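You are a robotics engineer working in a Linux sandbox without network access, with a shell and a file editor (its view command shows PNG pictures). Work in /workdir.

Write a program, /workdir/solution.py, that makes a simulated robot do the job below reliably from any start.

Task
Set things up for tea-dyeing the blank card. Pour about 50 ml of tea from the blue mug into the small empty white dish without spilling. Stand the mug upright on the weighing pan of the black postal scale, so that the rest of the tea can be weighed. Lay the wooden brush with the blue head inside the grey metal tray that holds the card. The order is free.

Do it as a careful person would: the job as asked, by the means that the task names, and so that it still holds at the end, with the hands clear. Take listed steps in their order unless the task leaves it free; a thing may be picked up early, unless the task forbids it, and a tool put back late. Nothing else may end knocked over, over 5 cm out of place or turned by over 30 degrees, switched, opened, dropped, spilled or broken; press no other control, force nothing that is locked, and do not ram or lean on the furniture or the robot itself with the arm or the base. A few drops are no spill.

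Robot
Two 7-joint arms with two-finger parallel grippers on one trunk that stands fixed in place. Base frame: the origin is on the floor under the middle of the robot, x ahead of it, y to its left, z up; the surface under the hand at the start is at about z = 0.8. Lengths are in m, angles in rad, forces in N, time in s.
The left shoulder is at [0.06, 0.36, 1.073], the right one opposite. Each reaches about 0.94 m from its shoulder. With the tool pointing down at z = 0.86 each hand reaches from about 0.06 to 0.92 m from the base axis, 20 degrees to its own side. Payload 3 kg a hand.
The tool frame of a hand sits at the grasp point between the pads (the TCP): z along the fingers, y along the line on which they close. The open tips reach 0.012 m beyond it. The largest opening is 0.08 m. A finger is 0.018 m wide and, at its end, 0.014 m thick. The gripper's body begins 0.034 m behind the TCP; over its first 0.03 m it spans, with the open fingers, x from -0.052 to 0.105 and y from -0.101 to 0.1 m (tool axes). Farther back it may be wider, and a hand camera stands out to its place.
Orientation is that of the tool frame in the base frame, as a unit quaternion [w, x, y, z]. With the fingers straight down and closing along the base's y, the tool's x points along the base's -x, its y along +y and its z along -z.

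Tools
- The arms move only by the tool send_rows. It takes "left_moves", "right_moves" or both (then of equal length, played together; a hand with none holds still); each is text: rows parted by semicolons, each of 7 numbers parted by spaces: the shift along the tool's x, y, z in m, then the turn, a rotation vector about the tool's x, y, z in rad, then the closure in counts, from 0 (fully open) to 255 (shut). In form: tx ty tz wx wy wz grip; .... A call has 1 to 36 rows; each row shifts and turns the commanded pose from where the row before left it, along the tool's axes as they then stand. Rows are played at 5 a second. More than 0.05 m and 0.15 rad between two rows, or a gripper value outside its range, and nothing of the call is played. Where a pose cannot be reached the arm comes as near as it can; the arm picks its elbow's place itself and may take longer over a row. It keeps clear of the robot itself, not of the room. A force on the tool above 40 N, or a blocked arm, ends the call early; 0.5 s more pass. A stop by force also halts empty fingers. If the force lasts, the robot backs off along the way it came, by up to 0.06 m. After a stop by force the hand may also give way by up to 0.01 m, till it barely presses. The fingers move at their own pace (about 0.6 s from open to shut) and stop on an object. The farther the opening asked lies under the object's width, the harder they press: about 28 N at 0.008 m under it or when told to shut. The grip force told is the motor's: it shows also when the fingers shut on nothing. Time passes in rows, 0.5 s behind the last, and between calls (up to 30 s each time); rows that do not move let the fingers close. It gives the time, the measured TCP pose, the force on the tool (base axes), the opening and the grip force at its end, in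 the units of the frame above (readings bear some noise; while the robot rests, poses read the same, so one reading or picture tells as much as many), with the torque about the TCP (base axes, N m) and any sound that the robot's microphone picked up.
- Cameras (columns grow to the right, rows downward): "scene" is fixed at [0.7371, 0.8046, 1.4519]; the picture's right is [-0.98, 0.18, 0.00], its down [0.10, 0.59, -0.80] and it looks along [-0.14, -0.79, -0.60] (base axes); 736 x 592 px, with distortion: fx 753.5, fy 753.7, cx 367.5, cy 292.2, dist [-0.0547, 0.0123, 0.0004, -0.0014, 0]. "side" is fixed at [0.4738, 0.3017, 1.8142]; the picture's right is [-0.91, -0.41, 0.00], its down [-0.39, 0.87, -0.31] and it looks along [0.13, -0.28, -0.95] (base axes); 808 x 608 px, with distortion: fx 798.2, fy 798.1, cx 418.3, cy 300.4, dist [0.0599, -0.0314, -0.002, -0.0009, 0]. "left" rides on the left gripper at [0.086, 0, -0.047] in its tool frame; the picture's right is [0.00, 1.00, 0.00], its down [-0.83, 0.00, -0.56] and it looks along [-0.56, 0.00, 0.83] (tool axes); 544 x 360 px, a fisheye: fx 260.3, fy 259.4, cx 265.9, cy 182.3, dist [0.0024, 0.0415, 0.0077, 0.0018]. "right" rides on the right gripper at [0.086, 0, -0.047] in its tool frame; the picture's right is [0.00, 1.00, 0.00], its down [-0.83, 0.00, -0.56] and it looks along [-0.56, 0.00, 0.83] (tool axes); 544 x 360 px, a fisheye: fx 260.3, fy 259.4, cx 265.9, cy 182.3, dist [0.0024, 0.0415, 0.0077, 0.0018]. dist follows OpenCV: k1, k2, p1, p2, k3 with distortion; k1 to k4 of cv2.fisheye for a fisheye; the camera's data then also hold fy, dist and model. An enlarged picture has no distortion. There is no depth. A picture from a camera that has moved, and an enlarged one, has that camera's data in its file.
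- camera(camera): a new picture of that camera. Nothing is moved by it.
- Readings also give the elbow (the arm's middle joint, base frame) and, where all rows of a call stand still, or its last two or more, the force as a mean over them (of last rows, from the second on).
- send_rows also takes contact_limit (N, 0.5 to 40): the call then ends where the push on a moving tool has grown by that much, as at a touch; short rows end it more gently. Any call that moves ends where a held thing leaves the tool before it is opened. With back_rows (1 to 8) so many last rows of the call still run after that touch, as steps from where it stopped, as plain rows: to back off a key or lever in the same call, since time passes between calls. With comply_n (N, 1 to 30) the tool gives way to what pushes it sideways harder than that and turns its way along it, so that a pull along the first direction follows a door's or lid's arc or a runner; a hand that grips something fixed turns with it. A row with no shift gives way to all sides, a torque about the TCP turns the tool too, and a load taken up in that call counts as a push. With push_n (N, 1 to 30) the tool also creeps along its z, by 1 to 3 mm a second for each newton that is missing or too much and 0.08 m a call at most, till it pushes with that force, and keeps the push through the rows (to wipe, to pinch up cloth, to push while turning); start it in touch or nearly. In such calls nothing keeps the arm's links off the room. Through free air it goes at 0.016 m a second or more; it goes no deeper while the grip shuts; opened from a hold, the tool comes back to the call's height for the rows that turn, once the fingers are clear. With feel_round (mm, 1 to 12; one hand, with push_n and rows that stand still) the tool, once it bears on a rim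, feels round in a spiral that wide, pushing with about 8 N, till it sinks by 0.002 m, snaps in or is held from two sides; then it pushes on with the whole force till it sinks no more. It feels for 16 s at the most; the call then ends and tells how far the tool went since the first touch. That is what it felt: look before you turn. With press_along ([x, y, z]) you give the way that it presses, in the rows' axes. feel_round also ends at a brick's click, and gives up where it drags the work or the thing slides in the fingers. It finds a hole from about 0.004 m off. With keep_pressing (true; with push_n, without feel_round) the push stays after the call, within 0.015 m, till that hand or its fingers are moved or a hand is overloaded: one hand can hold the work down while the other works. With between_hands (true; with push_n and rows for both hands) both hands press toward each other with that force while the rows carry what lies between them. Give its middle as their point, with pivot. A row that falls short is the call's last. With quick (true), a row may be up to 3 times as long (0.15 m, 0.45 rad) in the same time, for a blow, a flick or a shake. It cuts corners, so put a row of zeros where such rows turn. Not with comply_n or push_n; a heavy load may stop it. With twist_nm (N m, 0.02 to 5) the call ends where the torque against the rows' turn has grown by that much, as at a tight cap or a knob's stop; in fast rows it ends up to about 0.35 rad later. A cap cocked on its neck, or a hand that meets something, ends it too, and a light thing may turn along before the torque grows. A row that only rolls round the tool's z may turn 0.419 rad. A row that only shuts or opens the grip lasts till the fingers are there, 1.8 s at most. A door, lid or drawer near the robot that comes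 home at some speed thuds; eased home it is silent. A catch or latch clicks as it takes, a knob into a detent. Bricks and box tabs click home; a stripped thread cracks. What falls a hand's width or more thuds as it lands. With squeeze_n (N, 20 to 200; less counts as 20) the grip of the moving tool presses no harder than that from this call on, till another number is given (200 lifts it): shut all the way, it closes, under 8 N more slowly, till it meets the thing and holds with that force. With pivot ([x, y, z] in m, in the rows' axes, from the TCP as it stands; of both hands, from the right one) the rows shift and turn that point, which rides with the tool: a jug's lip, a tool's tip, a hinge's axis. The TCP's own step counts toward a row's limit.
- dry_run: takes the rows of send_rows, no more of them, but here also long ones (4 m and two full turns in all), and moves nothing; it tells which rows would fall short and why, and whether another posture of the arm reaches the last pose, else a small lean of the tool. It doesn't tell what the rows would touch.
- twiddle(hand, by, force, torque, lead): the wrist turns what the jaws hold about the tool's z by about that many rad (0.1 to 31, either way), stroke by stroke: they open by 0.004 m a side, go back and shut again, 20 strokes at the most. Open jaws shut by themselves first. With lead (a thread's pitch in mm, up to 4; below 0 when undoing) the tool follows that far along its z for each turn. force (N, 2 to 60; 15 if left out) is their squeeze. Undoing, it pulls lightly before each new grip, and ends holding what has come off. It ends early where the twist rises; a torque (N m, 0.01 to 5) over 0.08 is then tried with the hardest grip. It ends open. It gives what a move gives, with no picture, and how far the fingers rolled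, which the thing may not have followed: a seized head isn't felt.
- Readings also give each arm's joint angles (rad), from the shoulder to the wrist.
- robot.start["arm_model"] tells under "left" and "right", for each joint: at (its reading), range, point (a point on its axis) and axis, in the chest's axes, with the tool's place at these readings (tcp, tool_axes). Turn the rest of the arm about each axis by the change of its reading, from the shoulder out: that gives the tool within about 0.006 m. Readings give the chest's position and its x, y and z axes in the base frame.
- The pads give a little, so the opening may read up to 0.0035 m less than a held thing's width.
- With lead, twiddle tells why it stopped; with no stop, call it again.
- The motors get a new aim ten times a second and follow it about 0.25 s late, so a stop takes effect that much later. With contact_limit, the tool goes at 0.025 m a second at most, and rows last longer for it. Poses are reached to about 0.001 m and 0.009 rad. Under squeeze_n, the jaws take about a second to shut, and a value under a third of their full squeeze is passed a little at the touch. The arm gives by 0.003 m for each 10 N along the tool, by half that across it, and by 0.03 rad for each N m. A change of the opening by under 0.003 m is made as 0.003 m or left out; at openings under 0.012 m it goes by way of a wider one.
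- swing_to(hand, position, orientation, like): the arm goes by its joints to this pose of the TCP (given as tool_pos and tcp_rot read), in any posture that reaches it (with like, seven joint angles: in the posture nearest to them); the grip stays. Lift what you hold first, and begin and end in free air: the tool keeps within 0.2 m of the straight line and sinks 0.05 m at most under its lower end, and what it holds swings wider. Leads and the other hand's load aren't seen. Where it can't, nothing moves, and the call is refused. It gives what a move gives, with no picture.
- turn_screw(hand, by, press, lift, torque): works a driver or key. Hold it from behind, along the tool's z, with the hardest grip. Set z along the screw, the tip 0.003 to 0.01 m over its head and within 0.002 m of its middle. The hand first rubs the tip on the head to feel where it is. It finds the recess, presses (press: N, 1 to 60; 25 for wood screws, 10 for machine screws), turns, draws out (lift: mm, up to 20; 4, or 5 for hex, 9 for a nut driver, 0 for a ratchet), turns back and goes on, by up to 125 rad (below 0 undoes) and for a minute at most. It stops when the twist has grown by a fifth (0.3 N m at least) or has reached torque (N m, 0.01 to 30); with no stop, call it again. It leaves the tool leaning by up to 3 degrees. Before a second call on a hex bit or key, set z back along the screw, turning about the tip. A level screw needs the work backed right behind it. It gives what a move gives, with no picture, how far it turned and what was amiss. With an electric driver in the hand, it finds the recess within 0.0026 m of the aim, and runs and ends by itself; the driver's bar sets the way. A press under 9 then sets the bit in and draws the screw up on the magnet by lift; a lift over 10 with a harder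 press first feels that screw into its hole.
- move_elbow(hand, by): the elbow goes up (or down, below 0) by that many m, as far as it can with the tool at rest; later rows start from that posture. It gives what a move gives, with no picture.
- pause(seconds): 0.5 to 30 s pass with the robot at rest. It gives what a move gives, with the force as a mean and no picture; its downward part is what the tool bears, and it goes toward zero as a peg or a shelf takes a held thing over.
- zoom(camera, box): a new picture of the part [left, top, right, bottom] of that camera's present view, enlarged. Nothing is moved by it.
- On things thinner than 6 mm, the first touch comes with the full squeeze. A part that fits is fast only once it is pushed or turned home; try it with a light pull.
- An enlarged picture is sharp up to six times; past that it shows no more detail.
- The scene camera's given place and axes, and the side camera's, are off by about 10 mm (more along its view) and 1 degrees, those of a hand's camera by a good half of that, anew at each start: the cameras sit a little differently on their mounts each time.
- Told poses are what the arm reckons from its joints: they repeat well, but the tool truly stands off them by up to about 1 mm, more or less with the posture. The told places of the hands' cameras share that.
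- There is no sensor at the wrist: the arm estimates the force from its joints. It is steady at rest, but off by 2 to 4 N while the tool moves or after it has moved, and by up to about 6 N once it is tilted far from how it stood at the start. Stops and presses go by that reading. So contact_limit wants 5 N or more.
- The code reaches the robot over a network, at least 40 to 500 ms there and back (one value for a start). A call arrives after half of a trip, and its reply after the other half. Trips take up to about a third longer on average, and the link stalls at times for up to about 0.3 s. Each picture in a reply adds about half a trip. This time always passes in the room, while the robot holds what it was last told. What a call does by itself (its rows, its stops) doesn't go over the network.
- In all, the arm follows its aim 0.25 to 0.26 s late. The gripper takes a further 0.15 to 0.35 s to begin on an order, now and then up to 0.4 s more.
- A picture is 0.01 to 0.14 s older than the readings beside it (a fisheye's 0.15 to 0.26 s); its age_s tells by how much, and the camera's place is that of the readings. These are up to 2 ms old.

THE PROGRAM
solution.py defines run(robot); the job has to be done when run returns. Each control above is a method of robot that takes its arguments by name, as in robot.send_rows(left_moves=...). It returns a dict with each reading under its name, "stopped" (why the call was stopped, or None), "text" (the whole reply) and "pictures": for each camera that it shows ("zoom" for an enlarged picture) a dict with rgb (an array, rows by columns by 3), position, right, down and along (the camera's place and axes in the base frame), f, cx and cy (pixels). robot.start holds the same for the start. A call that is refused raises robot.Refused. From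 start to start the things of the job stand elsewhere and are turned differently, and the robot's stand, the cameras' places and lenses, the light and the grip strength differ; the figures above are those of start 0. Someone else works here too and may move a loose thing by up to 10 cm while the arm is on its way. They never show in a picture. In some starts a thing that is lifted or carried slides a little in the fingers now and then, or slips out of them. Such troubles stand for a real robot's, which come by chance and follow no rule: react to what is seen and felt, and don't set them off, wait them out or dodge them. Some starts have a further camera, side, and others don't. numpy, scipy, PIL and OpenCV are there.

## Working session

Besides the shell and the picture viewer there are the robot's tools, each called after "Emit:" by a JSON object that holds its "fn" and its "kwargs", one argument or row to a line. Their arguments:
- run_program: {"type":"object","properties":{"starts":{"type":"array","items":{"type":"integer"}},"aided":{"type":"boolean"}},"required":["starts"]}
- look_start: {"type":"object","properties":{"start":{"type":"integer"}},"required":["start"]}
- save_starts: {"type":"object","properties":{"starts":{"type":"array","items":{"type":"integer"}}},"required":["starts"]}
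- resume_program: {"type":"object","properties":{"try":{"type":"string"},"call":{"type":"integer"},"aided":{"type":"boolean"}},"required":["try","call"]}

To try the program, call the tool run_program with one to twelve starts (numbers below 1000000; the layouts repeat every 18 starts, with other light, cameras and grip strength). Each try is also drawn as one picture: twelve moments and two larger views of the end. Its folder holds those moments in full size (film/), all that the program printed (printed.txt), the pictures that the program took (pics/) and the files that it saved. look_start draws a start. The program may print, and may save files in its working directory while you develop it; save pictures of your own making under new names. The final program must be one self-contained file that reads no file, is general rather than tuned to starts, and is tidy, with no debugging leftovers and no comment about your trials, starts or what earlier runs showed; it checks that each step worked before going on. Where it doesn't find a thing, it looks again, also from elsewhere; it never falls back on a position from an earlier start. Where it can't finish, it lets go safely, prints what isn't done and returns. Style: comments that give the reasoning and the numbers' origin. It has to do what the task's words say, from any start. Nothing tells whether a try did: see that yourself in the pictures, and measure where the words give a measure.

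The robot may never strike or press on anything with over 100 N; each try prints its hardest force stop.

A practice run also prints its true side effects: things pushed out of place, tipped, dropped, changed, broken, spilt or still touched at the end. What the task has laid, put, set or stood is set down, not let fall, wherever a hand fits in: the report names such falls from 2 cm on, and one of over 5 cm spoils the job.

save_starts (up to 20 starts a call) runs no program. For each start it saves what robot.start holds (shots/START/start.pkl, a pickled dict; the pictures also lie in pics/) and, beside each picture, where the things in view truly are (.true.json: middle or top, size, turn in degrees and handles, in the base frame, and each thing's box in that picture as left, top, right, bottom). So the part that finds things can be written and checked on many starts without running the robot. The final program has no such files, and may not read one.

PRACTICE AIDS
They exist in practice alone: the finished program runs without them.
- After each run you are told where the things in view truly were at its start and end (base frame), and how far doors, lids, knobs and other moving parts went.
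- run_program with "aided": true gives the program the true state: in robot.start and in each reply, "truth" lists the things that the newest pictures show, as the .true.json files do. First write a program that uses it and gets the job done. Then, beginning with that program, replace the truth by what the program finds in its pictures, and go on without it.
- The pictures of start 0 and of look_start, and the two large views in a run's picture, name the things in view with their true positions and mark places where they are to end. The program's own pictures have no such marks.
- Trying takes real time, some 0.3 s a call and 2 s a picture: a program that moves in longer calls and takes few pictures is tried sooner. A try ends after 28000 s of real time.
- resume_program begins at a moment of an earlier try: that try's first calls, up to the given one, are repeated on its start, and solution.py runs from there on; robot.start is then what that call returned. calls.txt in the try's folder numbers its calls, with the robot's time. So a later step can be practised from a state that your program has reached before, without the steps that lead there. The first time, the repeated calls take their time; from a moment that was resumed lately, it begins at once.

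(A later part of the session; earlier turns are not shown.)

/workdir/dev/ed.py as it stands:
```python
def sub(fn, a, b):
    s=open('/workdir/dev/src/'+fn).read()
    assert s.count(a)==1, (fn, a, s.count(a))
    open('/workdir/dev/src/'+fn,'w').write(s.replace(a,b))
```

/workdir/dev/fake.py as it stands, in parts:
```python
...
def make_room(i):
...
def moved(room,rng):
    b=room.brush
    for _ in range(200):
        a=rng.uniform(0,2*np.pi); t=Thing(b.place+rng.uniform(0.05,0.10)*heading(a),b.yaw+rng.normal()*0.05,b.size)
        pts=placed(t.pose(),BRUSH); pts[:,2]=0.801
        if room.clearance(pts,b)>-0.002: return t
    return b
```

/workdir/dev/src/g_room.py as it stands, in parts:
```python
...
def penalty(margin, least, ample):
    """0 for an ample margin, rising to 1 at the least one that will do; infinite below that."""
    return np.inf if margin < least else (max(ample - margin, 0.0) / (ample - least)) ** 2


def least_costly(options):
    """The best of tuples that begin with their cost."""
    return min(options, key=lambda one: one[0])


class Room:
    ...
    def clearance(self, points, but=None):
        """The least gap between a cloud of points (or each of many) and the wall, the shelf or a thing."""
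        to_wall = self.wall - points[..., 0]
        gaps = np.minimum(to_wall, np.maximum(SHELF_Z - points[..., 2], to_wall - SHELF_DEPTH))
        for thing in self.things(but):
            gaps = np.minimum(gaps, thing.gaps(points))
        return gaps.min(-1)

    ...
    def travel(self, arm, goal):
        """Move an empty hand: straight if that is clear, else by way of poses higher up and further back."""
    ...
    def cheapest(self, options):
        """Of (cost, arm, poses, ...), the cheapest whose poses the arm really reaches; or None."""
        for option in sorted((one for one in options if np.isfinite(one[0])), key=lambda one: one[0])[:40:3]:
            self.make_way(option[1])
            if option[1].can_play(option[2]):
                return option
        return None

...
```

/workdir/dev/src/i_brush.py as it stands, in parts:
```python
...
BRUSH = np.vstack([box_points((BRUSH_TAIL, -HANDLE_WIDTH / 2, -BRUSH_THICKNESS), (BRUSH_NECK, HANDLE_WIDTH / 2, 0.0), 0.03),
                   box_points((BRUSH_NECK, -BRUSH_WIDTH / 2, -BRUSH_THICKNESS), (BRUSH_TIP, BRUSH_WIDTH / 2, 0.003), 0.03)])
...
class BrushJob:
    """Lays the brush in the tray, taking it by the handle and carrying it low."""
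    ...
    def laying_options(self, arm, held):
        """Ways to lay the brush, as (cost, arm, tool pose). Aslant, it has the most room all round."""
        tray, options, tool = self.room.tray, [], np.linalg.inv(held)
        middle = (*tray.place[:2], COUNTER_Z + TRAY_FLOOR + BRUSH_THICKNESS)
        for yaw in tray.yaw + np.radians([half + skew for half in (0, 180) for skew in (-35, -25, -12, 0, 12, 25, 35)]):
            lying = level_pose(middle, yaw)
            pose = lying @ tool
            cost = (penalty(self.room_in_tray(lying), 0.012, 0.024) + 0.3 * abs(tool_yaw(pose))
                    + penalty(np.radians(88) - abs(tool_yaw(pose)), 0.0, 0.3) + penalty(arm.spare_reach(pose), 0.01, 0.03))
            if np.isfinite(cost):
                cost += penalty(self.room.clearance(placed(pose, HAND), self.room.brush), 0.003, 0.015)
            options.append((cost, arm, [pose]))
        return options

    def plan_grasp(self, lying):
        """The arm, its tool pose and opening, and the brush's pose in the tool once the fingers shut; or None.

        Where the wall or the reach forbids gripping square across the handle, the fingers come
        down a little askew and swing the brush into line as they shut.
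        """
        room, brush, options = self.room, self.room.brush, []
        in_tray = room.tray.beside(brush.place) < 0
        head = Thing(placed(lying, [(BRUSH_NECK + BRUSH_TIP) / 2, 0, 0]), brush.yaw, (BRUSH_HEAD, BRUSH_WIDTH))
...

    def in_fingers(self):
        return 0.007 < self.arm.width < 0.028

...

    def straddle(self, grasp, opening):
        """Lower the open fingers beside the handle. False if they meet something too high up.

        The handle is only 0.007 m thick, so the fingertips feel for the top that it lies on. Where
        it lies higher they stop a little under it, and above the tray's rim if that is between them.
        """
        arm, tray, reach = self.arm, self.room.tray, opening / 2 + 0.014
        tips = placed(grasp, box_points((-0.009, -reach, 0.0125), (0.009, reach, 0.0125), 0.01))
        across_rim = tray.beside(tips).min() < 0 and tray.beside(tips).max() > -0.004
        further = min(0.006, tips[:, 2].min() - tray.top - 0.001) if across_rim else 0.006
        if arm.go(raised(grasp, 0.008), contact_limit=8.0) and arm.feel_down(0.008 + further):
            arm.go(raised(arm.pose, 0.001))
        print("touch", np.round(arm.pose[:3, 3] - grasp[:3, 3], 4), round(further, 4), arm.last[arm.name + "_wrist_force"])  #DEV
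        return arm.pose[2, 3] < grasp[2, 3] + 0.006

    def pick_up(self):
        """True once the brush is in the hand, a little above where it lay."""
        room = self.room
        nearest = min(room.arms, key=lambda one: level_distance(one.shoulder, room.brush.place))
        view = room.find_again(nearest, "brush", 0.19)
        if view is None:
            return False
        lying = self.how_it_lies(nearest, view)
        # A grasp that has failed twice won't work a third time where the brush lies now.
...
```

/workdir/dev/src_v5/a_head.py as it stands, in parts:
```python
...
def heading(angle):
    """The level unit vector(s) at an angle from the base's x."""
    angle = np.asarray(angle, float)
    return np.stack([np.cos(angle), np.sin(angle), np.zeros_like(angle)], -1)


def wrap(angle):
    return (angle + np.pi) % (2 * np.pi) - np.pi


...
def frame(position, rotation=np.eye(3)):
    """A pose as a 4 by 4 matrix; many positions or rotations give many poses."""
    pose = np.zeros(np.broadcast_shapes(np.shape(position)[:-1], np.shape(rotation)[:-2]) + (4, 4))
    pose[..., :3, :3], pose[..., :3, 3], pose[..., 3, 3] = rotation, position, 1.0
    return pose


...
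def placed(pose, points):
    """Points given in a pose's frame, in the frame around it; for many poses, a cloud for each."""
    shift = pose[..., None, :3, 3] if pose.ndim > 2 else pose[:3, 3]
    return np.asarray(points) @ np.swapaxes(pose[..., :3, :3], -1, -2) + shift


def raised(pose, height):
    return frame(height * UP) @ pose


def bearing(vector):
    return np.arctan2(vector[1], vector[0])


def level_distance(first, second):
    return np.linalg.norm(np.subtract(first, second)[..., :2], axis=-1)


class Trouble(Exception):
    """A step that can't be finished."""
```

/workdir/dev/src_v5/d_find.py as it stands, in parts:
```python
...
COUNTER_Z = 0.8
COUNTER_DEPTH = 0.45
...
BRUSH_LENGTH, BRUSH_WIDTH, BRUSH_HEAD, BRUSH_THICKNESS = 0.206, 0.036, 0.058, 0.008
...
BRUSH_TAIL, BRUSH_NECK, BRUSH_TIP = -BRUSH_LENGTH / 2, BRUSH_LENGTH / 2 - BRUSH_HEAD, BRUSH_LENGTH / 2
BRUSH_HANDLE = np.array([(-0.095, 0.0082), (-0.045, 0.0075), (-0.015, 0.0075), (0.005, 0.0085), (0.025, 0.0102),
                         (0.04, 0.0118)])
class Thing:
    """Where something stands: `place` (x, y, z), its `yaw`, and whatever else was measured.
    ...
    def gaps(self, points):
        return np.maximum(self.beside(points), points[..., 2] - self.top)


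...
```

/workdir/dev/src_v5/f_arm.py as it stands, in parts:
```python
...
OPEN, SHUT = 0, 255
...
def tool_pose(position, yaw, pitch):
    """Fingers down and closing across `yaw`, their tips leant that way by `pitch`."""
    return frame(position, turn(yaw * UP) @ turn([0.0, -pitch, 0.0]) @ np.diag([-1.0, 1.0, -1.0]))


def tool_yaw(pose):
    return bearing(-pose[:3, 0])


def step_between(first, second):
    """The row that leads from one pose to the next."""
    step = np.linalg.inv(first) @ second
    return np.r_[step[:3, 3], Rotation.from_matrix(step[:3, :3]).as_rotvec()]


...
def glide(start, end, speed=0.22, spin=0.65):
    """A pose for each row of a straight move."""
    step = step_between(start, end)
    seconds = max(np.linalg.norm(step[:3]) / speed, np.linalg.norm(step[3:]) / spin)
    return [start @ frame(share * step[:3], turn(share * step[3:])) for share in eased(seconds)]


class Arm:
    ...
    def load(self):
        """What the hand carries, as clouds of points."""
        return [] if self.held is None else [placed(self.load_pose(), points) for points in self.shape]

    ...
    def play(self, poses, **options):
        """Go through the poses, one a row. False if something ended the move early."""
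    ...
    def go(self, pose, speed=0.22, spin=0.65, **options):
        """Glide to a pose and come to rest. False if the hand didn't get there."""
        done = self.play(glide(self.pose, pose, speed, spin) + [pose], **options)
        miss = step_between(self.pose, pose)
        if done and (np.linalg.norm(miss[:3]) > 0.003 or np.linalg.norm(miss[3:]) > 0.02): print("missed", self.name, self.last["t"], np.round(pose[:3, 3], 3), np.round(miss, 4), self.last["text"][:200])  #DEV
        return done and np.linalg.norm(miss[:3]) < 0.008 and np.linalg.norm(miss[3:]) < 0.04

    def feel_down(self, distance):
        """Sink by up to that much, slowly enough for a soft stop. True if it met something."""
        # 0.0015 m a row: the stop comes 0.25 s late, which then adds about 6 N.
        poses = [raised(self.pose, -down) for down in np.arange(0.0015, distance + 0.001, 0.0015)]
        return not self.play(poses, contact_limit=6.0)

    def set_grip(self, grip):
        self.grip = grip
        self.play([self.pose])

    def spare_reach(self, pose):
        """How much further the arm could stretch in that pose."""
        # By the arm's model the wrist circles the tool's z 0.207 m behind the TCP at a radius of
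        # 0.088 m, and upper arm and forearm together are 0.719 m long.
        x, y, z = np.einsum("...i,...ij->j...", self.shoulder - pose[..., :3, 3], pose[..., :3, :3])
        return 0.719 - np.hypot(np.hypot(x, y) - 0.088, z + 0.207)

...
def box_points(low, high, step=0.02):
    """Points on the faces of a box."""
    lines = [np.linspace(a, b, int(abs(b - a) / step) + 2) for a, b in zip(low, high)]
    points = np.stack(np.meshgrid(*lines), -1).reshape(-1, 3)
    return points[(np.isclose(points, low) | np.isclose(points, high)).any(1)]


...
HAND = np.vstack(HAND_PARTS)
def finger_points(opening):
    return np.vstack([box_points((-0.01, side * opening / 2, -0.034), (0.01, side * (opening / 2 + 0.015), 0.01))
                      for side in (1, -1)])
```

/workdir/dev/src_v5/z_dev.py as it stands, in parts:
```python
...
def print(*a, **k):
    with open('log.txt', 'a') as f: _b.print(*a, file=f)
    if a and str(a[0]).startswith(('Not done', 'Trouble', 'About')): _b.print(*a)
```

View /workdir/runs/039_start4/film.png

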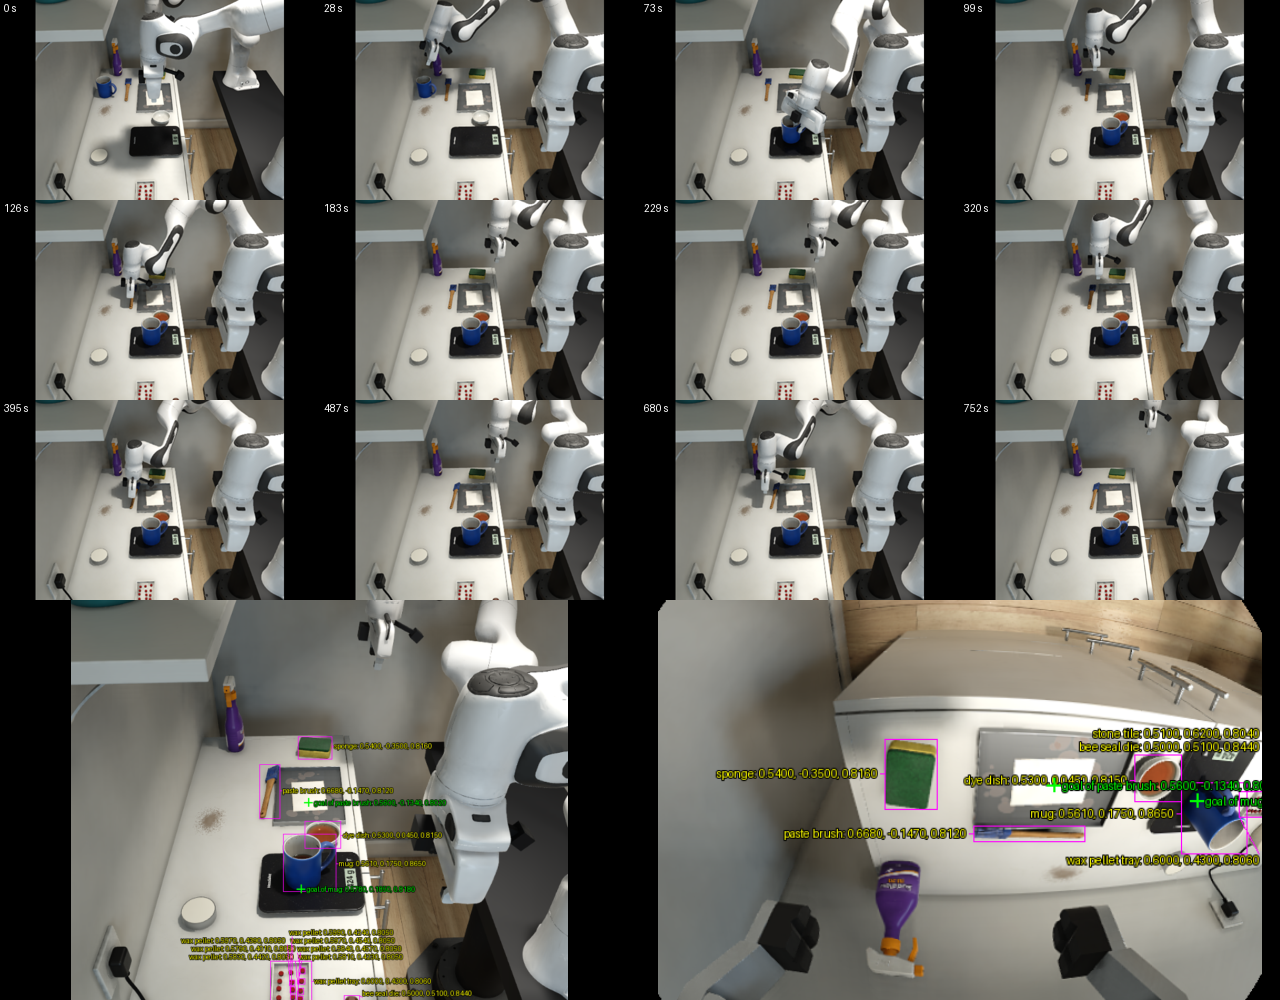

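```bash
cd /workdir/dev; F='s/array//;s/the force on the tool changed by as much as was asked; the commanded pose now lies on the row.s line, as far along as t//'; sed -n '/again scale/,/DROP/p' /workdir/runs/039_start4/log.txt | grep -v "^leg\|hangs\|^wall\|^again tray\|^left_\|^there\|^detour" | sed "$F" | cut -c1-200 | head -70
```

```text
again scale (([0.558, 0.184, 0.818]), 0, 0.72)
again brush (([ 0.7094, -0.2141,  0.808 ]), -90, 1.87)
grasp right 1.04 [ 0.709 -0.199  0.812] yaw -70 pitch 0.0 0.05 along -0.015
shows wood 18 0.0
again brush (([ 0.6793, -0.1482,  0.808 ]), -91, 1.85)
laid [ 0.675  -0.1489  0.808 ] -91 -0.0484
again brush (([ 0.6786, -0.1499,  0.808 ]), -91, 1.9)
slide right 0.1 [0.03 0.   0.  ] [ 0.686 -0.15   0.821] yaw 0 pitch 0.1
stopped right 127.6 stopped in row 6 (right hand):  [ 0.6858 -0.1493  0.8229] [-0.1, 0.1, 0.1]
stopped right 129.5 stopped in row 5 (right hand): the force on the tool passed its limit at 40 N (the readings are from after the stop); the commanded pose is now the me [ 0.6924 -0.1491  0.8227] [-0
slid [0.0061 0.0008 0.0014] [-0.5, 1.0, 1.6]
laid [ 0.6782 -0.1493  0.808 ] -92 -0.0504
again brush (([ 0.6828, -0.1481,  0.808 ]), -93, 1.89)
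grasp right 1.72 [ 0.686 -0.078  0.812] yaw -73 pitch 0.0 0.05 along -0.07
shows wood 9 1.0
shows blue 0 None
stopped right 151.3 stopped in row 3 (right hand):  [ 0.6868 -0.0784  0.8264] [0.3, -0.1, 1.1]
touch [ 0.0008 -0.0002  0.0139] 0.006 [0.3, -0.1, 1.1]
laid [ 0.6785 -0.1491  0.808 ] -92 -0.0507
again brush (([ 0.6824, -0.1478,  0.808 ]), -93, 1.89)
grasp right 1.77 [ 0.686 -0.078  0.812] yaw -73 pitch 0.0 0.05 along -0.07
shows wood 8 1.0
shows blue 0 None
stopped right 174.0 stopped in row 3 (right hand):  [ 0.6861 -0.0776  0.8264] [1.0, -1.5, 0.9]
touch [0.0004 0.0002 0.0139] 0.006 [1.0, -1.5, 0.9]
laid [ 0.6782 -0.1489  0.808 ] -93 -0.0502
again brush (([ 0.6825, -0.1496,  0.808 ]), -93, 1.89)
slide right 0.1 [0.03 0.   0.  ] [ 0.69  -0.15   0.821] yaw 0 pitch 0.1
stopped right 196.3 stopped in row 9 (right hand):  [ 0.6907 -0.1495  0.8231] [0.4, 0.0, 0.1]
stopped right 198.2 stopped in row 5 (right hand): the force on the tool passed its limit at 40 N (the readings are from after the stop); the commanded pose is now the me [ 0.6942 -0.1498  0.8231] [0.
slid [ 0.004  -0.0002  0.0018] [0.7, 0.1, -0.1]
laid [ 0.6796 -0.1472  0.808 ] -92 -0.0517
again brush (([ 0.6838, -0.1483,  0.808 ]), -93, 1.89)
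grasp right 1.6 [ 0.687 -0.078  0.812] yaw -73 pitch 0.0 0.05 along -0.07
shows wood 8 1.0
shows blue 0 None
stopped right 219.7 stopped in row 3 (right hand):  [ 0.6876 -0.0784  0.8262] [0.8, 0.0, 0.2]
touch [ 0.0007 -0.0001  0.0137] 0.006 [0.8, 0.0, 0.2]
laid [ 0.6798 -0.1477  0.808 ] -92 -0.052
again brush (([ 0.6836, -0.1485,  0.808 ]), -92, 1.9)
grasp right 1.63 [ 0.687 -0.079  0.812] yaw -72 pitch 0.0 0.05 along -0.07
shows wood 8 1.0
shows blue 0 None
stopped right 242.8 stopped in row 3 (right hand):  [ 0.6871 -0.0792  0.8262] [0.7, -0.4, 1.1]
touch [ 0.0005 -0.0007  0.0137] 0.006 [0.7, -0.4, 1.1]
laid [ 0.6795 -0.1476  0.808 ] -92 -0.0518
again brush (([ 0.6832, -0.1482,  0.808 ]), -93, 1.89)
slide right 0.1 [0.03 0.   0.  ] [ 0.691 -0.148  0.821] yaw 0 pitch 0.1
stopped right 265.5 stopped in row 8 (right hand):  [ 0.6907 -0.1474  0.8231] [-0.3, 0.7, -0.1]
stopped right 267.3 stopped in row 5 (right hand): the force on the tool passed its limit at 40 N (the readings are from after the stop); the commanded pose is now the me [ 0.6949 -0.1471  0.8229] [-0
slid [0.004  0.0011 0.0016] [-0.7, 0.0, -0.7]
laid [ 0.6814 -0.1477  0.808 ] -92 -0.0536
again brush (([ 0.6853, -0.1486,  0.808 ]), -93, 1.9)
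grasp right 1.43 [ 0.689 -0.079  0.812] yaw -73 pitch 0.0 0.05 along -0.07
shows wood 9 1.0
shows blue 0 None
stopped right 303.7 stopped in row 3 (right hand):  [ 0.689  -0.0786  0.8262] [0.6, -0.3, 0.6]
touch [0.0004 0.0001 0.0137] 0.006 [0.6, -0.3, 0.6]
laid [ 0.6814 -0.1478  0.808 ] -93 -0.0535
again brush (([ 0.6847, -0.1482,  0.808 ]), -93, 1.88)
dry right hand would fall short: row 2, 3 (row 2: joint 1, 7 at its end (1 is at the shoulder); short by 0.072 m and 0.017 rad; another posture of the arm reaches t
dry right hand would fall short: row 2, 3 (row 2: joint 1, 7 at its end (1 is at the shoulder); short by 0.072 m and 0.035 rad; another posture of the arm reaches t
dry right hand would fall short: row 1, 2, 3 (row 1: joint 1, 7 at its end (1 is at the shoulder); short by 0.003 m and 0.052 rad; another posture of the arm reache
dry right hand would fall short: row 1, 2, 3 (row 1: joint 1, 7 at its end (1 is at the shoulder); short by 0.008 m and 0.105 rad; another posture of the arm reache
grasp right 1.74 [ 0.687 -0.108  0.812] yaw 87 pitch 0.0 0.042 along -0.04
shows wood 24 1.0
shows blue 0 None
stopped right 331.4 stopped in row 9 (right hand):  [ 0.6871 -0.1088  0.8122] [0.4, 0.0, 0.6]
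touch [ 0.0007 -0.0006  0.0008] 0.006 [0.3, 0.1, 0.0]
shut 0.016
```

View /workdir/dev/m.png

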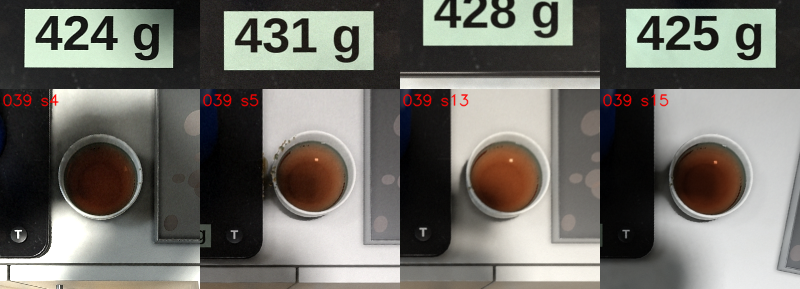

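```bash
cd /workdir/dev
python3 - <<'E'
import pickle,numpy as np
s=pickle.load(open('/workdir/shots/0/start.pkl','rb'))
for n in ('left','right'):
    m=s['arm_model'][n]; print(n, np.round(m['at'],2).tolist(), np.round(m['range'],2).tolist())
E
cat fake.py t11.py; grep -h "^dry" /workdir/runs/039_start4/log.txt | head -3; grep -n "dry_run" /workdir/runs/039_start4/calls.txt | head -3; cat exp/drag.py
```

```text
left [0.12, -0.31, 0.16, 2.3, 0.05, 1.15, 0.25] [[-2.86, 2.86], [-1.73, 1.73], [-2.86, 2.86], [0.1, 3.04], [-2.86, 2.86], [-0.58, 3.12], [-3.65, 2.08]]
right [0.31, 0.01, 0.07, 2.04, -0.0, 1.1, 0.38] [[-2.86, 2.86], [-1.73, 1.73], [-2.86, 2.86], [0.1, 3.04], [-2.86, 2.86], [-0.58, 3.12], [-3.65, 2.08]]
from lib import *
import common, t5
class Fake:
    Refused=RuntimeError
    def __init__(self,start): self.start=start
def make_room(i):
    T=t5.truth(i); start=common.load(i)[0]
    Arm.view_of=lambda self,p: None
    room=Room(Fake(start)); room.make_way=lambda arm: None
    for a in room.arms: a.can_play=lambda poses: True
    c=lambda n: np.array(T[n]['centre'])
    T.setdefault('spray bottle',{'centre':{15:(0.776,-0.35,0.9),16:(0.83,-0.307,0.9)}.get(i)})
    room.wall=c('sponge')[0]+0.34
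    room.scale=Thing((*c('postal scale')[:2],0.818),0.0,SCALE_SIZE)
    room.tray=Thing((*c('dyeing tray')[:2],0.814),np.radians(T['dyeing tray']['yaw']),TRAY_SIZE) if 'centre' in T['dyeing tray'] else None
    room.dish=Thing((*c('dye dish')[:2],0.83),radius=DISH_RADIUS)
    room.mug=Thing(room.scale.place+[0.018,0,0.095],radius=MUG_RADIUS)
    b=T['paste brush']; room.brush=Thing((*b['centre'][:2],0.808),np.radians(b['yaw']),(BRUSH_LENGTH,BRUSH_WIDTH))
    room.bystanders={'purple':[Thing((*c('spray bottle')[:2],0.8),radius=0.055,top=1.03)],'green':[Thing((*c('sponge')[:2],0.8),radius=0.058,top=0.833)]}
    if 'paste tin' in T: room.bystanders['tin']=[Thing((*c('paste tin')[:2],0.822),radius=TIN_RADIUS)]
    return room,T
def moved(room,rng):
    b=room.brush
    for _ in range(200):
        a=rng.uniform(0,2*np.pi); t=Thing(b.place+rng.uniform(0.05,0.10)*heading(a),b.yaw+rng.normal()*0.05,b.size)
        pts=placed(t.pose(),BRUSH); pts[:,2]=0.801
        if room.clearance(pts,b)>-0.002: return t
    return b
from fake import *
from multiprocessing import Pool
import time
def one(i):
    room,T=make_room(i); rng=np.random.default_rng(i); b0=room.brush; out=[]
    for a in room.arms: a.pose=tool_pose((0.6,0.2*a.side,1.05),0,0)
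    for k in range(13):
        room.brush=b0
        if k: room.brush=moved(room,rng)
        job=BrushJob(room)
        try:
            r=job.plan_grasp()
            n=0
            while r is None and n<3:
                shift,arm,touch=job.plan_slide(); n+=1
                low=placed(touch,HAND)[:,2].min()-0.8
                out.append('[s%.0f,%.0f p%.1f y%.0f low%.0f]'%(*(shift[:2]*1000),np.arccos(-touch[2,2]),np.degrees(tool_yaw(touch)),low*1000))
                room.brush=Thing(room.brush.place+shift,room.brush.yaw,room.brush.size); r=job.plan_grasp()
            if r is None: raise Trouble()
            if not n: continue
            arm,g,o,held=r
            skew=np.degrees(wrap(bearing((g@held)[:3,0])-room.brush.yaw))
            out.append('%d/%d'%(round(abs(skew)),round(10*np.arccos(min(1,-g[2,2])))))
        except Trouble: out.append('X(%.0f)'%(1000*(room.wall-room.brush.place[0])))
    return '%2d wall-x %.3f yaw %4.0f: '%(i,room.wall-b0.place[0],np.degrees(b0.yaw))+' '.join(out)
t=time.time()
with Pool(8) as p:
    for l in p.map(one,range(18)): P(l)
P(time.time()-t)
dry right hand would fall short: row 2, 3 (row 2: joint 1, 7 at its end (1 is at the shoulder); short by 0.072 m and 0.017 rad; another posture of the arm reaches t
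dry right hand would fall short: row 2, 3 (row 2: joint 1, 7 at its end (1 is at the shoulder); short by 0.072 m and 0.035 rad; another posture of the arm reaches t
dry right hand would fall short: row 1, 2, 3 (row 1: joint 1, 7 at its end (1 is at the shoulder); short by 0.003 m and 0.052 rad; another posture of the arm reache
9:9 22.3 s dry_run
10:10 22.8 s dry_run
14:14 28.8 s dry_run
def run(robot):
    np.set_printoptions(suppress=True, linewidth=200, legacy="1.25")
    room = Room(robot)
    room.survey("brush", "tray")
    arm = room.arms[1]
    room.make_way(arm)
    k = 0
    for mode, pitch in (("plain", 0.1), ("deep", 0.1), ("push", 0.1), ("push", 0.3), ("push", 0.0), ("hook", 0.1), ("hook", 0.3)):
        room.find_again(arm, "brush", 0.19); room.find_again(arm, "brush", 0.19) if k == 0 else None
        b = room.brush; before = b.place.copy(); yaw0 = b.yaw
        shift = np.array([-0.03 if b.place[0] > 0.765 or mode == "hook" else 0.03, 0, 0]); k += 1
        spot = placed(b.pose(), (0.015, 0, 0))
        if mode == "hook": spot = spot + (0.016, 0, -0.008)
        touch = tool_pose(spot, wrap(2 * (b.yaw + np.pi / 2)) / 2, pitch) @ frame((-0.009, 0.0, -0.0125))
        arm.grip = SHUT
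        room.travel(arm, raised(touch, 0.04)); arm.go(raised(touch, 0.006), contact_limit=8.0); arm.feel_down(0.011)
        z0 = arm.pose[2, 3]
        if mode == "push":
            arm.play([arm.pose] * 4 + glide(arm.pose, frame(shift) @ arm.pose, 0.03), push_n=7.0)
        else:
            pressed = raised(arm.pose, {"plain": -0.0015, "deep": -0.0035, "hook": 0.001}[mode])
            arm.play([pressed] * 2 + glide(pressed, frame(shift) @ pressed, 0.04), contact_limit=25.0)
        f = arm.last["right_wrist_force"]; z1 = arm.pose[2, 3]
        arm.go(raised(arm.pose, 0.05), speed=0.1); arm.set_grip(OPEN)
        room.find_again(arm, "brush", 0.19)
        print("DRAG", mode, pitch, shift, np.round(room.brush.place - before, 4), round(np.degrees(room.brush.yaw - yaw0)), f, round(z0, 4), round(z1, 4))
```

```bash
cd /workdir/runs; grep -H "DRAG" */log.txt | cut -c1-170; grep -H "^slide\|^slid" 02[0-9]*/log.txt 03[0-3]*/log.txt | cut -c1-170
```

```text
035_start5402/log.txt:DRAG plain 0.1 [-0.03  0.    0.  ] [-0.0199  0.0002  0.    ] 2 [3.0, -0.5, 2.3] 0.8233 0.8225
035_start5402/log.txt:DRAG deep 0.1 [-0.03  0.    0.  ] [-0.0204  0.0001  0.    ] 5 [4.4, -1.7, 4.8] 0.8232 0.8223
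035_start5402/log.txt:DRAG push 0.1 [0.03 0.   0.  ] [ 0.0035 -0.0002  0.    ] 0 [-0.9, -1.1, 1.6] 0.8233 0.8236
035_start5402/log.txt:DRAG push 0.3 [0.03 0.   0.  ] [0.007  0.0001 0.    ] -1 [-1.2, 0.4, 0.2] 0.8246 0.8196
035_start5402/log.txt:DRAG push 0.0 [-0.03  0.    0.  ] [-0.0213 -0.0004  0.    ] -4 [4.9, -2.1, 6.8] 0.8227 0.8225
035_start5402/log.txt:DRAG hook 0.1 [-0.03  0.    0.  ] [-0.0238 -0.0019  0.    ] -7 [1.6, 0.7, 0.3] 0.8135 0.8146
035_start5402/log.txt:DRAG hook 0.3 [-0.03  0.    0.  ] [-0.0262  0.001   0.    ] -7 [1.1, -0.8, 1.3] 0.8148 0.8161
035_start7202/log.txt:DRAG plain 0.1 [-0.03  0.    0.  ] [-0.0095  0.0002  0.    ] 1 [-0.5, -2.4, 1.9] 0.8225 0.8207
035_start7202/log.txt:DRAG deep 0.1 [-0.03  0.    0.  ] [-0.0207 -0.0002  0.    ] 8 [3.0, -1.4, 5.4] 0.8226 0.8216
035_start7202/log.txt:DRAG push 0.1 [-0.03  0.    0.  ] [-0.0224  0.0003  0.    ] 7 [3.5, -1.4, 7.0] 0.8226 0.8218
035_start7202/log.txt:DRAG push 0.3 [0.03 0.   0.  ] [0.0097 0.0004 0.    ] -1 [-1.5, -1.4, 0.9] 0.8239 0.8241
035_start7202/log.txt:DRAG push 0.0 [0.03 0.   0.  ] [ 0.0201 -0.0004  0.    ] 1 [-4.2, -1.1, 5.9] 0.8219 0.8217
035_start7202/log.txt:DRAG hook 0.1 [-0.03  0.    0.  ] [-0.0239  0.0002  0.    ] -2 [-0.3, -1.1, 2.1] 0.82 0.8223
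035_start7202/log.txt:DRAG hook 0.3 [-0.03  0.    0.  ] [-0.0215 -0.0006  0.    ] -1 [3.1, -1.7, 4.9] 0.8208 0.8235
028_start3601/log.txt:slide right 0.77 [-0.085  0.031  0.   ] [ 0.837 -0.126  0.826] yaw 0 pitch 0.4
028_start3601/log.txt:slid [-0.0839  0.0319 -0.0023] [0.7, 1.6, 2.1]
028_start3601/log.txt:slide right 0.29 [-0.069  0.058  0.   ] [ 0.815 -0.117  0.824] yaw 0 pitch 0.1
028_start3601/log.txt:slid [-0.0694  0.058  -0.0023] [0.0, 0.1, -0.4]
028_start3601/log.txt:slide right 0.26 [-0.046 -0.039  0.   ] [ 0.798 -0.053  0.821] yaw 0 pitch 0.1
028_start3601/log.txt:slid [-0.0451 -0.0385  0.0017] [2.0, 2.6, 4.6]
028_start3611/log.txt:slide right 0.43 [-0.046  0.039  0.   ] [ 0.834 -0.109  0.825] yaw 0 pitch 0.25
028_start3611/log.txt:slid [-0.0463  0.0388 -0.0004] [0.9, 1.6, 4.2]
030_start5400/log.txt:slide right 0.47 [-0.056 -0.021  0.   ] [ 0.837 -0.14   0.822] yaw 0 pitch 0.25
030_start5400/log.txt:slid [-0.0564 -0.0194 -0.0007] [0.6, 0.6, -0.8]
030_start5402/log.txt:slide right 0.2 [-0.046 -0.039  0.   ] [ 0.798 -0.172  0.821] yaw 0 pitch 0.1
030_start5402/log.txt:slid [-0.0454 -0.0389  0.0024] [1.7, 2.1, 2.7]
031_start5411/log.txt:slide right 0.54 [-0.046  0.039  0.   ] [ 0.86  -0.134  0.822] yaw 0 pitch 0.25
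031_start5411/log.txt:slid [-0.0459  0.0383  0.0009] [2.2, -2.3, 3.5]
032_start10/log.txt:slide right 0.52 [-0.069  0.058  0.   ] [ 0.778 -0.132  0.822] yaw 0 pitch 0.25
032_start10/log.txt:slid [-0.0684  0.0572  0.0018] [1.1, -3.3, 2.5]
033_start7200/log.txt:slide right 0.53 [-0.056 -0.021  0.   ] [ 0.838 -0.137  0.822] yaw 0 pitch 0.25
033_start7200/log.txt:slid [-0.0572 -0.0206 -0.0009] [1.0, 0.5, 0.0]
033_start7211/log.txt:slide right 0.54 [-0.046  0.039  0.   ] [ 0.861 -0.134  0.822] yaw 0 pitch 0.25
033_start7211/log.txt:slid [-0.0456  0.0376  0.0019] [0.7, -0.2, 5.1]
```

```bash
cd /workdir/dev; python3 - <<'E'
from ed import sub
s=open('src/i_brush.py').read()
a=s.index('    def plan_grasp(self, lying):'); b=s.index('    def in_fingers(self):')
new='''    def finger_room(self, grasp, opening):
        """The least gap round the fingers. They may both be outside the tray, above its rim, or inside it."""
        room, fingers = self.room, placed(grasp, finger_points(opening))
        return max(room.clearance(fingers, room.brush), -0.006 - room.tray.beside(fingers).max())

    def plan_grasp(self, lying):
        """The arm, its tool pose and opening, and the brush's pose in the tool once the fingers shut; or None.

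        Where the wall or the reach forbids gripping square across the handle, the fingers come
        down a little askew and swing the brush into line as they shut.
        """
        room, brush, options = self.room, self.room.brush, []
        in_tray = room.tray.beside(brush.place) < 0
        head = Thing(placed(lying, [(BRUSH_NECK + BRUSH_TIP) / 2, 0, 0]), brush.yaw, (BRUSH_HEAD, BRUSH_WIDTH))
        for arm, flip, along, pitch in itertools.product(
                room.arms, (0.0, np.pi), (0.025, 0.005, -0.015, -0.04, -0.07), (0.0, 0.1, 0.2, 0.3, 0.4)):
            # The fingertips' lowest corner is level with the handle's underside.
            tcp = (along, 0.0, 0.0125 * np.cos(pitch) + 0.009 * np.sin(pitch) - BRUSH_THICKNESS)
            held, laying = np.linalg.inv(tool_pose(tcp, flip, pitch)), None
            for skew in np.radians([0, -10, 10, -20, 20]):
                grasp = lying @ tool_pose(tcp, flip + skew, pitch)
                cost = (level_distance(arm.pose[:3, 3], brush.place) + abs(skew) + 0.5 * pitch + 3 * abs(along + 0.01)
                        + 0.1 * abs(tool_yaw(grasp)) + penalty(spare_turn(grasp), 0.0, 0.3)
                        + penalty(arm.spare_reach(raised(grasp, 0.08)), 0.003, 0.02))
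                if not np.isfinite(cost):
                    continue
                width = (2 * np.interp(along + 0.009, *BRUSH_HANDLE.T) + 0.018 * abs(np.sin(skew))) / np.cos(skew)
                # A finger comes down 0.013 m off the handle, or else midway between it and what lies beside it.
                margin = min(0.013, (self.finger_room(grasp, width + 0.026) + 0.013) / 2)
                opening, hand = width + 2 * margin, placed(grasp, HAND)
                cost += penalty(margin, 0.002, 0.011) + penalty(hand[:, 2].min() - COUNTER_Z, 0.008, 0.012)
                if not np.isfinite(cost):
                    continue
                laying = laying or least_costly(self.laying_options(arm, held))
                cost += laying[0] + penalty(room.clearance(hand, brush), 0.003, 0.02)
                cost += penalty(self.finger_room(grasp, opening), 0.001, 0.008)
                cost += penalty(head.gaps(placed(grasp, finger_points(opening))).min(), 0.005, 0.008)
                if skew and not in_tray:
                    cost += penalty(room.clearance(placed(grasp @ held, BRUSH), brush), 0.002, 0.01)
                options.append((cost, arm, [raised(grasp, 0.08), grasp, *laying[2]], opening, held))
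        best = room.cheapest(options)
        if best is None:
            return None
        print("grasp", best[1].name, round(best[0], 2), np.round(best[2][1][:3, 3], 3), "yaw", round(np.degrees(tool_yaw(best[2][1]))), "pitch", round(np.arccos(min(1, -best[2][1][2, 2])), 2), round(best[3], 3), "along", np.round(np.linalg.inv(best[4])[0, 3], 3))  #DEV
        return best[1], best[2][1], best[3], best[4]

    def slide_worth(self, lying, shift, along):
        """The room for a hand `along` the brush once it is shifted, less a little for the way; -inf if that is barred."""
        room, brush, points = self.room, self.room.brush, placed(lying, BRUSH)
        way = room.clearance(points + np.linspace(0, shift, 6)[:, None], brush)
        if way.min() < min(way[0], 0.006) - 0.002 or points[:, 0].min() + shift[0] < room.wall - COUNTER_DEPTH + 0.03:
            return -np.inf
        square = tool_pose(placed(lying, (along, 0.0, 0.0)) + shift, wrap(2 * brush.yaw) / 2, 0.0)
        hand = placed(square, np.vstack([HAND, finger_points(0.045)]))
        return min(room.clearance(hand, brush), 0.015) - 0.05 * np.linalg.norm(shift)

    def sliding_option(self, arm, touch, shift, press, cost, body):
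        poses = np.array([touch, frame(shift / 2) @ touch, frame(shift) @ touch])
        cost += (0.2 * abs(tool_yaw(touch)) + penalty(spare_turn(touch), 0.0, 0.3)
                 + penalty(arm.spare_reach(poses).min(), 0.005, 0.03)
                 + penalty(self.room.clearance(placed(poses, body), self.room.brush).min(), 0.001, 0.02))
        return cost, arm, [raised(touch, 0.04), *poses], press

    def pushing_options(self, lying):
        """Ways to push the brush along by an end, with the fingertips 0.002 m over the counter."""
        brush, body, options = self.room.brush, np.vstack([HAND, finger_points(0.0)]), []
        for end, far in itertools.product((1, -1), (0.05, 0.08, 0.11)):
            shift = -end * far * heading(brush.yaw)
            worth = self.slide_worth(lying, shift, -0.05)
            tcp = (*placed(lying, (end * (BRUSH_TIP + 0.022), 0.0, 0.0))[:2], COUNTER_Z + 0.0125)
            for arm, quarter in itertools.product(self.room.arms, range(4) if worth > 0.002 else []):
                touch = tool_pose(tcp, brush.yaw + quarter * np.pi / 2, 0.0)
                options.append(self.sliding_option(arm, touch, shift - end * 0.01 * heading(brush.yaw), -0.002,
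                                                   -100 * worth, body))
        return options

    def drawing_options(self, lying):
        """Ways to draw the brush along under the fingertips.

        The arm's give makes 5 to 10 N of pressing 0.0035 m; the rubber pads then hold better than the counter.
        """
        shifts = [far * heading(angle) for far in (0.03, 0.06, 0.09) for angle in np.radians(np.arange(0, 360, 20))]
        worth, shift = max(((self.slide_worth(lying, one, 0.0), one) for one in shifts), key=lambda pair: pair[0])
        # The fingers slip more easily on the head, but its side stands further off a wall.
        spots = {(along, 0.0, 0.0): 3 * abs(along) for along in (-0.07, -0.035, 0.0, 0.025)}
        spots.update({(0.052, aside, 0.003): 1.5 for aside in (-0.01, 0.01)})
        options = []
        for arm, spot, yaw, pitch in itertools.product(self.room.arms, spots, np.radians(np.arange(-80, 81, 20)),
                                                       (0.0, 0.1, 0.25, 0.4, 0.55)):
            # Leaning fingers bear with their lower edge, and they jam if they go the way they lean.
            if np.isfinite(worth) and pitch * (shift @ heading(yaw)) <= 0:
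                touch = tool_pose(placed(lying, spot), yaw, pitch) @ frame((-0.009 if pitch else 0.0, 0.0, -0.0125))
                options.append(self.sliding_option(arm, touch, shift, 0.0035, abs(pitch - 0.1) + spots[spot], HAND))
        return options

    def slide_clear(self, lying):
        """Slide the brush, with the shut fingertips, to where a hand has room round it.

        Pushing it by an end is surest; where that gains nothing, as beside the wall, it is drawn by its top.
        """
        room = self.room
        best = room.cheapest(self.pushing_options(lying)) or room.cheapest(self.drawing_options(lying))
        if best is None:
            raise Trouble("neither hand can take hold of the brush")
        _, arm, (above, touch, _, end), press = best
        arm.grip, shift = SHUT, (end - touch)[:3, 3]
        print("slide", arm.name, round(best[0], 2), press, np.round(shift, 3), np.round(touch[:3, 3], 3), "yaw", round(np.degrees(tool_yaw(touch))), "pitch", round(np.arccos(min(1, -touch[2, 2])), 2))  #DEV
        if room.travel(arm, above) and arm.go(raised(touch, 0.008), contact_limit=8.0) and arm.feel_down(0.015):
            pressed = raised(arm.pose, -press)
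            arm.play([pressed, pressed] + glide(pressed, frame(shift) @ pressed, 0.04), contact_limit=22.0)
            print("slid", np.round(arm.pose[:3, 3] - touch[:3, 3], 4), arm.last[arm.name + "_wrist_force"])  #DEV
            room.brush.place += shift
        arm.go(raised(arm.pose, 0.05), speed=0.1)
        arm.set_grip(OPEN)

'''
open('src/i_brush.py','w').write(s[:a]+new+s[b:])
sub('i_brush.py','penalty(np.radians(88) - abs(tool_yaw(pose)), 0.0, 0.3)','penalty(spare_turn(pose), 0.0, 0.3)')
sub('f_arm.py','''def step_between(first''','''def spare_turn(pose):
    """How much further the wrist could turn about the upright: its last joint has more range to the right."""
    return min(np.radians(88) - tool_yaw(pose), np.radians(115) + tool_yaw(pose))


def step_between(first''')
s=open('src/i_brush.py').read()
a=s.index('    def straddle(self'); b=s.index('    def pick_up(self):')
new='''    def straddle(self, grasp, opening):
        """Lower the open fingers beside the handle. False if they meet something too high up.

        The handle is only 0.007 m thick, so the fingertips feel for the top that it lies on. Where
        it lies higher they stop a little under it, and above the tray's rim if that is between them.
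        """
        arm, tray, reach = self.arm, self.room.tray, opening / 2 + 0.014
        # A finger may just catch an edge, since places are known to about 0.003 m: then try to either side.
        beside = [grasp @ frame((0.0, aside, 0.0)) for aside in (-0.0035, 0.0035)]
        for pose in [grasp, *sorted(beside, key=lambda one: -self.finger_room(one, opening))]:
            tips = placed(pose, box_points((-0.009, -reach, 0.0125), (0.009, reach, 0.0125), 0.01))
            across_rim = tips[:, 2].min() > tray.top and tray.beside(tips).min() < 0 < tray.beside(tips).max() + 0.004
            further = min(0.006, tips[:, 2].min() - tray.top - 0.001) if across_rim else 0.006
            if arm.go(raised(pose, 0.008), contact_limit=8.0) and arm.feel_down(0.008 + further):
                arm.go(raised(arm.pose, 0.001))
            print("touch", np.round(arm.pose[:3, 3] - grasp[:3, 3], 4), round(further, 4), arm.last[arm.name + "_wrist_force"])  #DEV
            if arm.pose[2, 3] < grasp[2, 3] + 0.006:
                return True
            arm.go(raised(arm.pose, 0.015), speed=0.1)
        return False

'''
open('src/i_brush.py','w').write(s[:a]+new+s[b:])
E
cat > t11.py <<'E'
from fake import *
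from multiprocessing import Pool
import time,sys
def one(i):
    room,T=make_room(i); rng=np.random.default_rng(i); b0=room.brush; out=[]
    for a in room.arms: a.pose=tool_pose((0.6,0.2*a.side,1.05),0,0)
    for k in range(13):
        room.brush=b0
        if k: room.brush=moved(room,rng)
        job=BrushJob(room)
        try:
            r=job.plan_grasp(room.brush.pose())
            n=0
            while r is None and n<3:
                L=room.brush.pose()
                best=room.cheapest(job.pushing_options(L)) or room.cheapest(job.drawing_options(L)); n+=1
                if best is None: raise Trouble()
                _,arm,(ab,touch,_,end),press=best; shift=(end-touch)[:3,3]
                out.append('[%s%.0f,%.0f p%.1f y%.0f]'%('d' if press>0 else 'P',*(shift[:2]*1000),np.arccos(min(1,-touch[2,2])),np.degrees(tool_yaw(touch))))
                room.brush=Thing(room.brush.place+shift*(0.7 if press>0 else 0.9),room.brush.yaw,room.brush.size); r=job.plan_grasp(room.brush.pose())
            if r is None: raise Trouble()
            arm,g,o,held=r
            skew=np.degrees(wrap(bearing((g@held)[:3,0])-room.brush.yaw))
            out.append('%d/%d/%d/%d'%(round(abs(skew)),round(10*np.arccos(min(1,-g[2,2]))),o*1000,np.linalg.inv(held)[0,3]*100))
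        except Trouble: out.append('X(%.0f)'%(1000*(room.wall-room.brush.place[0])))
    return '%2d wall-x %.3f yaw %4.0f: '%(i,room.wall-b0.place[0],np.degrees(b0.yaw))+' '.join(out)
t=time.time()
with Pool(8) as p:
    for l in p.map(one,range(18)): P(l)
P(time.time()-t)
E
./build.sh "DEVOPT.update(record=True,display=True)"; python3 t11.py
```

```text
1932 /workdir/solution.py
 0 wall-x 0.070 yaw   66: [d-56,-21 p0.3 y-20] 0/0/40/-4 0/0/40/-4 0/0/36/0 0/1/41/-7 0/0/41/-1 20/3/48/-7 [d-30,0 p0.3 y-20] 0/0/41/-1 0/1/40/-3 0/0/38/-1 [d-56,21 p0.6 y-20] 0/2/41/-7 0/1/41/-7 0/2/41/-1 0/0/37/-1
 1 wall-x 0.110 yaw  -97: 0/0/48/2 [P13,119 p0.0 y-6] 0/0/41/-7 [d-85,31 p0.4 y-0] 0/0/48/2 X(24) 0/0/41/-1 0/0/41/-1 [d-28,10 p0.1 y-0] 0/0/48/2 0/0/41/-1 X(26) 0/0/44/0 [d-85,31 p0.4 y-0] 0/0/48/2 0/0/37/-4 0/0/34/-1
 2 wall-x 0.079 yaw  -74: 10/4/44/-7 10/4/44/-7 [d-60,0 p0.1 y-0] 0/0/41/-7 0/0/41/-1 0/0/41/-1 0/0/41/-1 0/0/41/-1 [d-69,58 p0.3 y-0] 0/0/41/-7 0/0/41/-1 0/0/41/-1 0/0/41/-1 0/0/41/-1 0/0/41/-1
 3 wall-x 0.097 yaw  156: 0/1/44/0 0/3/48/2 0/2/44/0 0/2/44/0 0/2/48/2 0/3/48/2 0/2/48/2 0/2/44/0 0/2/48/2 0/3/48/2 0/3/48/2 0/3/48/2 10/3/51/2
 4 wall-x 0.170 yaw  -90: 0/0/41/-1 [d-23,19 p0.1 y-0] 0/0/41/-1 0/0/41/-1 0/0/41/-1 0/0/41/-1 0/0/41/-1 [d-46,39 p0.1 y-0] 0/0/41/-1 0/0/41/-1 0/2/36/0 [d60,0 p0.0 y-0] 0/0/41/-1 0/2/46/2 0/0/48/2 0/0/48/2
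 5 wall-x 0.102 yaw    9: 0/0/41/-1 0/0/41/-1 0/2/41/-7 0/0/41/-1 0/1/33/-7 10/1/44/-7 10/2/44/-7 0/2/41/-7 0/3/40/-4 0/0/36/-4 0/3/38/-7 0/4/41/-7 [d-16,89 p0.4 y-20] 10/0/44/-7
 6 wall-x 0.116 yaw  -57: 0/0/41/-1 0/1/41/-7 0/0/40/-4 0/1/41/-7 0/4/41/-7 0/1/41/-7 0/0/41/-1 0/1/41/-7 0/0/41/-7 0/0/41/-1 0/0/40/-4 0/0/41/-7 0/0/41/-1
 7 wall-x 0.092 yaw  120: 10/2/51/2 10/3/51/2 10/2/51/2 0/0/44/0 0/0/41/-1 0/1/44/0 [d-56,21 p0.3 y-0] 0/0/48/2 0/0/41/-1 0/0/41/-1 [d-56,21 p0.3 y-0] 0/0/48/2 0/0/44/0 10/2/51/2 0/0/44/0
 8 wall-x 0.280 yaw  178: 0/0/40/-4 0/0/48/2 0/0/41/-1 0/0/38/-1 0/0/41/-1 0/0/41/-1 0/0/41/-1 0/0/41/-1 0/0/41/-1 0/0/41/-1 0/1/48/2 0/0/45/2 0/0/41/-1
 9 wall-x 0.161 yaw   78: 0/0/41/-1 10/0/45/-1 0/1/44/0 [d-56,21 p0.6 y-20] 0/0/41/-7 0/0/44/0 0/0/41/-1 10/3/44/-7 0/0/40/-4 0/0/44/0 0/0/44/0 0/2/40/-4 0/0/41/-1 0/1/40/-3
10 wall-x 0.115 yaw  108: 0/0/48/2 [d-69,58 p0.3 y-0] 10/3/51/2 [d-56,21 p0.1 y-0] 0/0/48/2 [d-60,0 p0.3 y-0] 20/3/56/2 [d-69,58 p0.4 y-0] 20/3/56/2 [d-46,39 p0.1 y-0] 0/1/48/2 0/0/41/-7 [d-46,39 p0.1 y-0] 0/0/48/2 [d-46,39 p0.1 y-0] 0/1/48/2 0/0/41/-1 0/0/36/-7 0/0/41/-1 [d-56,21 p0.1 y-0] 10/2/51/2
11 wall-x 0.065 yaw  117: [d-46,39 p0.3 y-0] 10/2/51/2 0/3/36/2 0/3/44/0 0/3/39/2 10/3/51/2 [d-16,89 p0.3 y-0] 0/3/45/2 10/3/51/2 10/3/51/2 [d-30,52 p0.3 y-0] 0/3/41/2 0/1/30/-1 [d-60,0 p0.4 y20] 10/4/51/2 0/3/33/0 0/3/48/2
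12 wall-x 0.134 yaw  -94: 0/0/41/-1 0/0/41/-1 20/3/56/2 0/0/41/-1 20/3/49/-1 [d-46,39 p0.1 y-0] 0/0/48/2 0/0/41/-1 [d-85,31 p0.4 y-0] 20/3/52/0 [d-85,31 p0.5 y-0] 20/3/56/2 [d-46,39 p0.1 y-0] 0/0/48/2 0/0/48/2 [d-85,31 p0.5 y-0] [d-23,19 p0.1 y-0] 0/0/48/2 [d28,-10 p0.0 y-0] 0/0/39/0
13 wall-x 0.231 yaw  -97: 10/1/44/0 10/0/51/2 20/3/48/-7 0/1/28/-7 [d-45,-78 p0.5 y40] 10/0/51/2 [d-45,-78 p0.5 y60] 10/0/51/2 0/0/41/-1 [d-45,-78 p0.6 y-20] 10/1/51/2 10/4/44/-7 0/0/44/0 0/0/41/-1 0/0/48/2 0/0/44/0
14 wall-x 0.135 yaw  111: 0/0/41/-1 20/3/52/0 10/4/51/2 0/0/41/-1 0/0/39/-4 [d-56,21 p0.1 y-0] 0/1/48/2 [d-46,39 p0.1 y-0] 0/1/48/2 0/0/41/-1 20/3/56/2 [d-69,58 p0.3 y-0] 20/3/52/0 0/0/41/-1 0/0/41/-1 0/0/41/-1
15 wall-x 0.124 yaw   58: 0/0/41/-1 0/0/44/0 0/0/41/-1 [d-46,39 p0.1 y-0] 0/0/40/-4 0/0/44/0 0/0/41/-1 0/0/41/-1 0/0/41/-1 0/0/41/-1 0/0/41/-1 10/0/44/-7 0/0/41/-1 0/0/40/-4
16 wall-x 0.115 yaw -143: 0/1/44/0 0/1/41/-1 0/1/44/0 0/0/44/0 0/0/41/-1 0/0/40/-4 0/0/40/-4 0/0/41/-1 0/2/48/2 0/0/40/-4 0/0/44/0 10/0/45/-1 0/0/40/-4
17 wall-x 0.113 yaw  -27: 0/0/41/-1 0/0/41/-1 0/0/41/-1 0/0/41/-1 0/0/41/-1 0/0/41/-1 0/1/40/-3 0/0/41/-1 0/0/41/-1 0/0/41/-7 0/0/40/-4 0/0/41/-1 0/0/41/-1
98.82546830177307
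```

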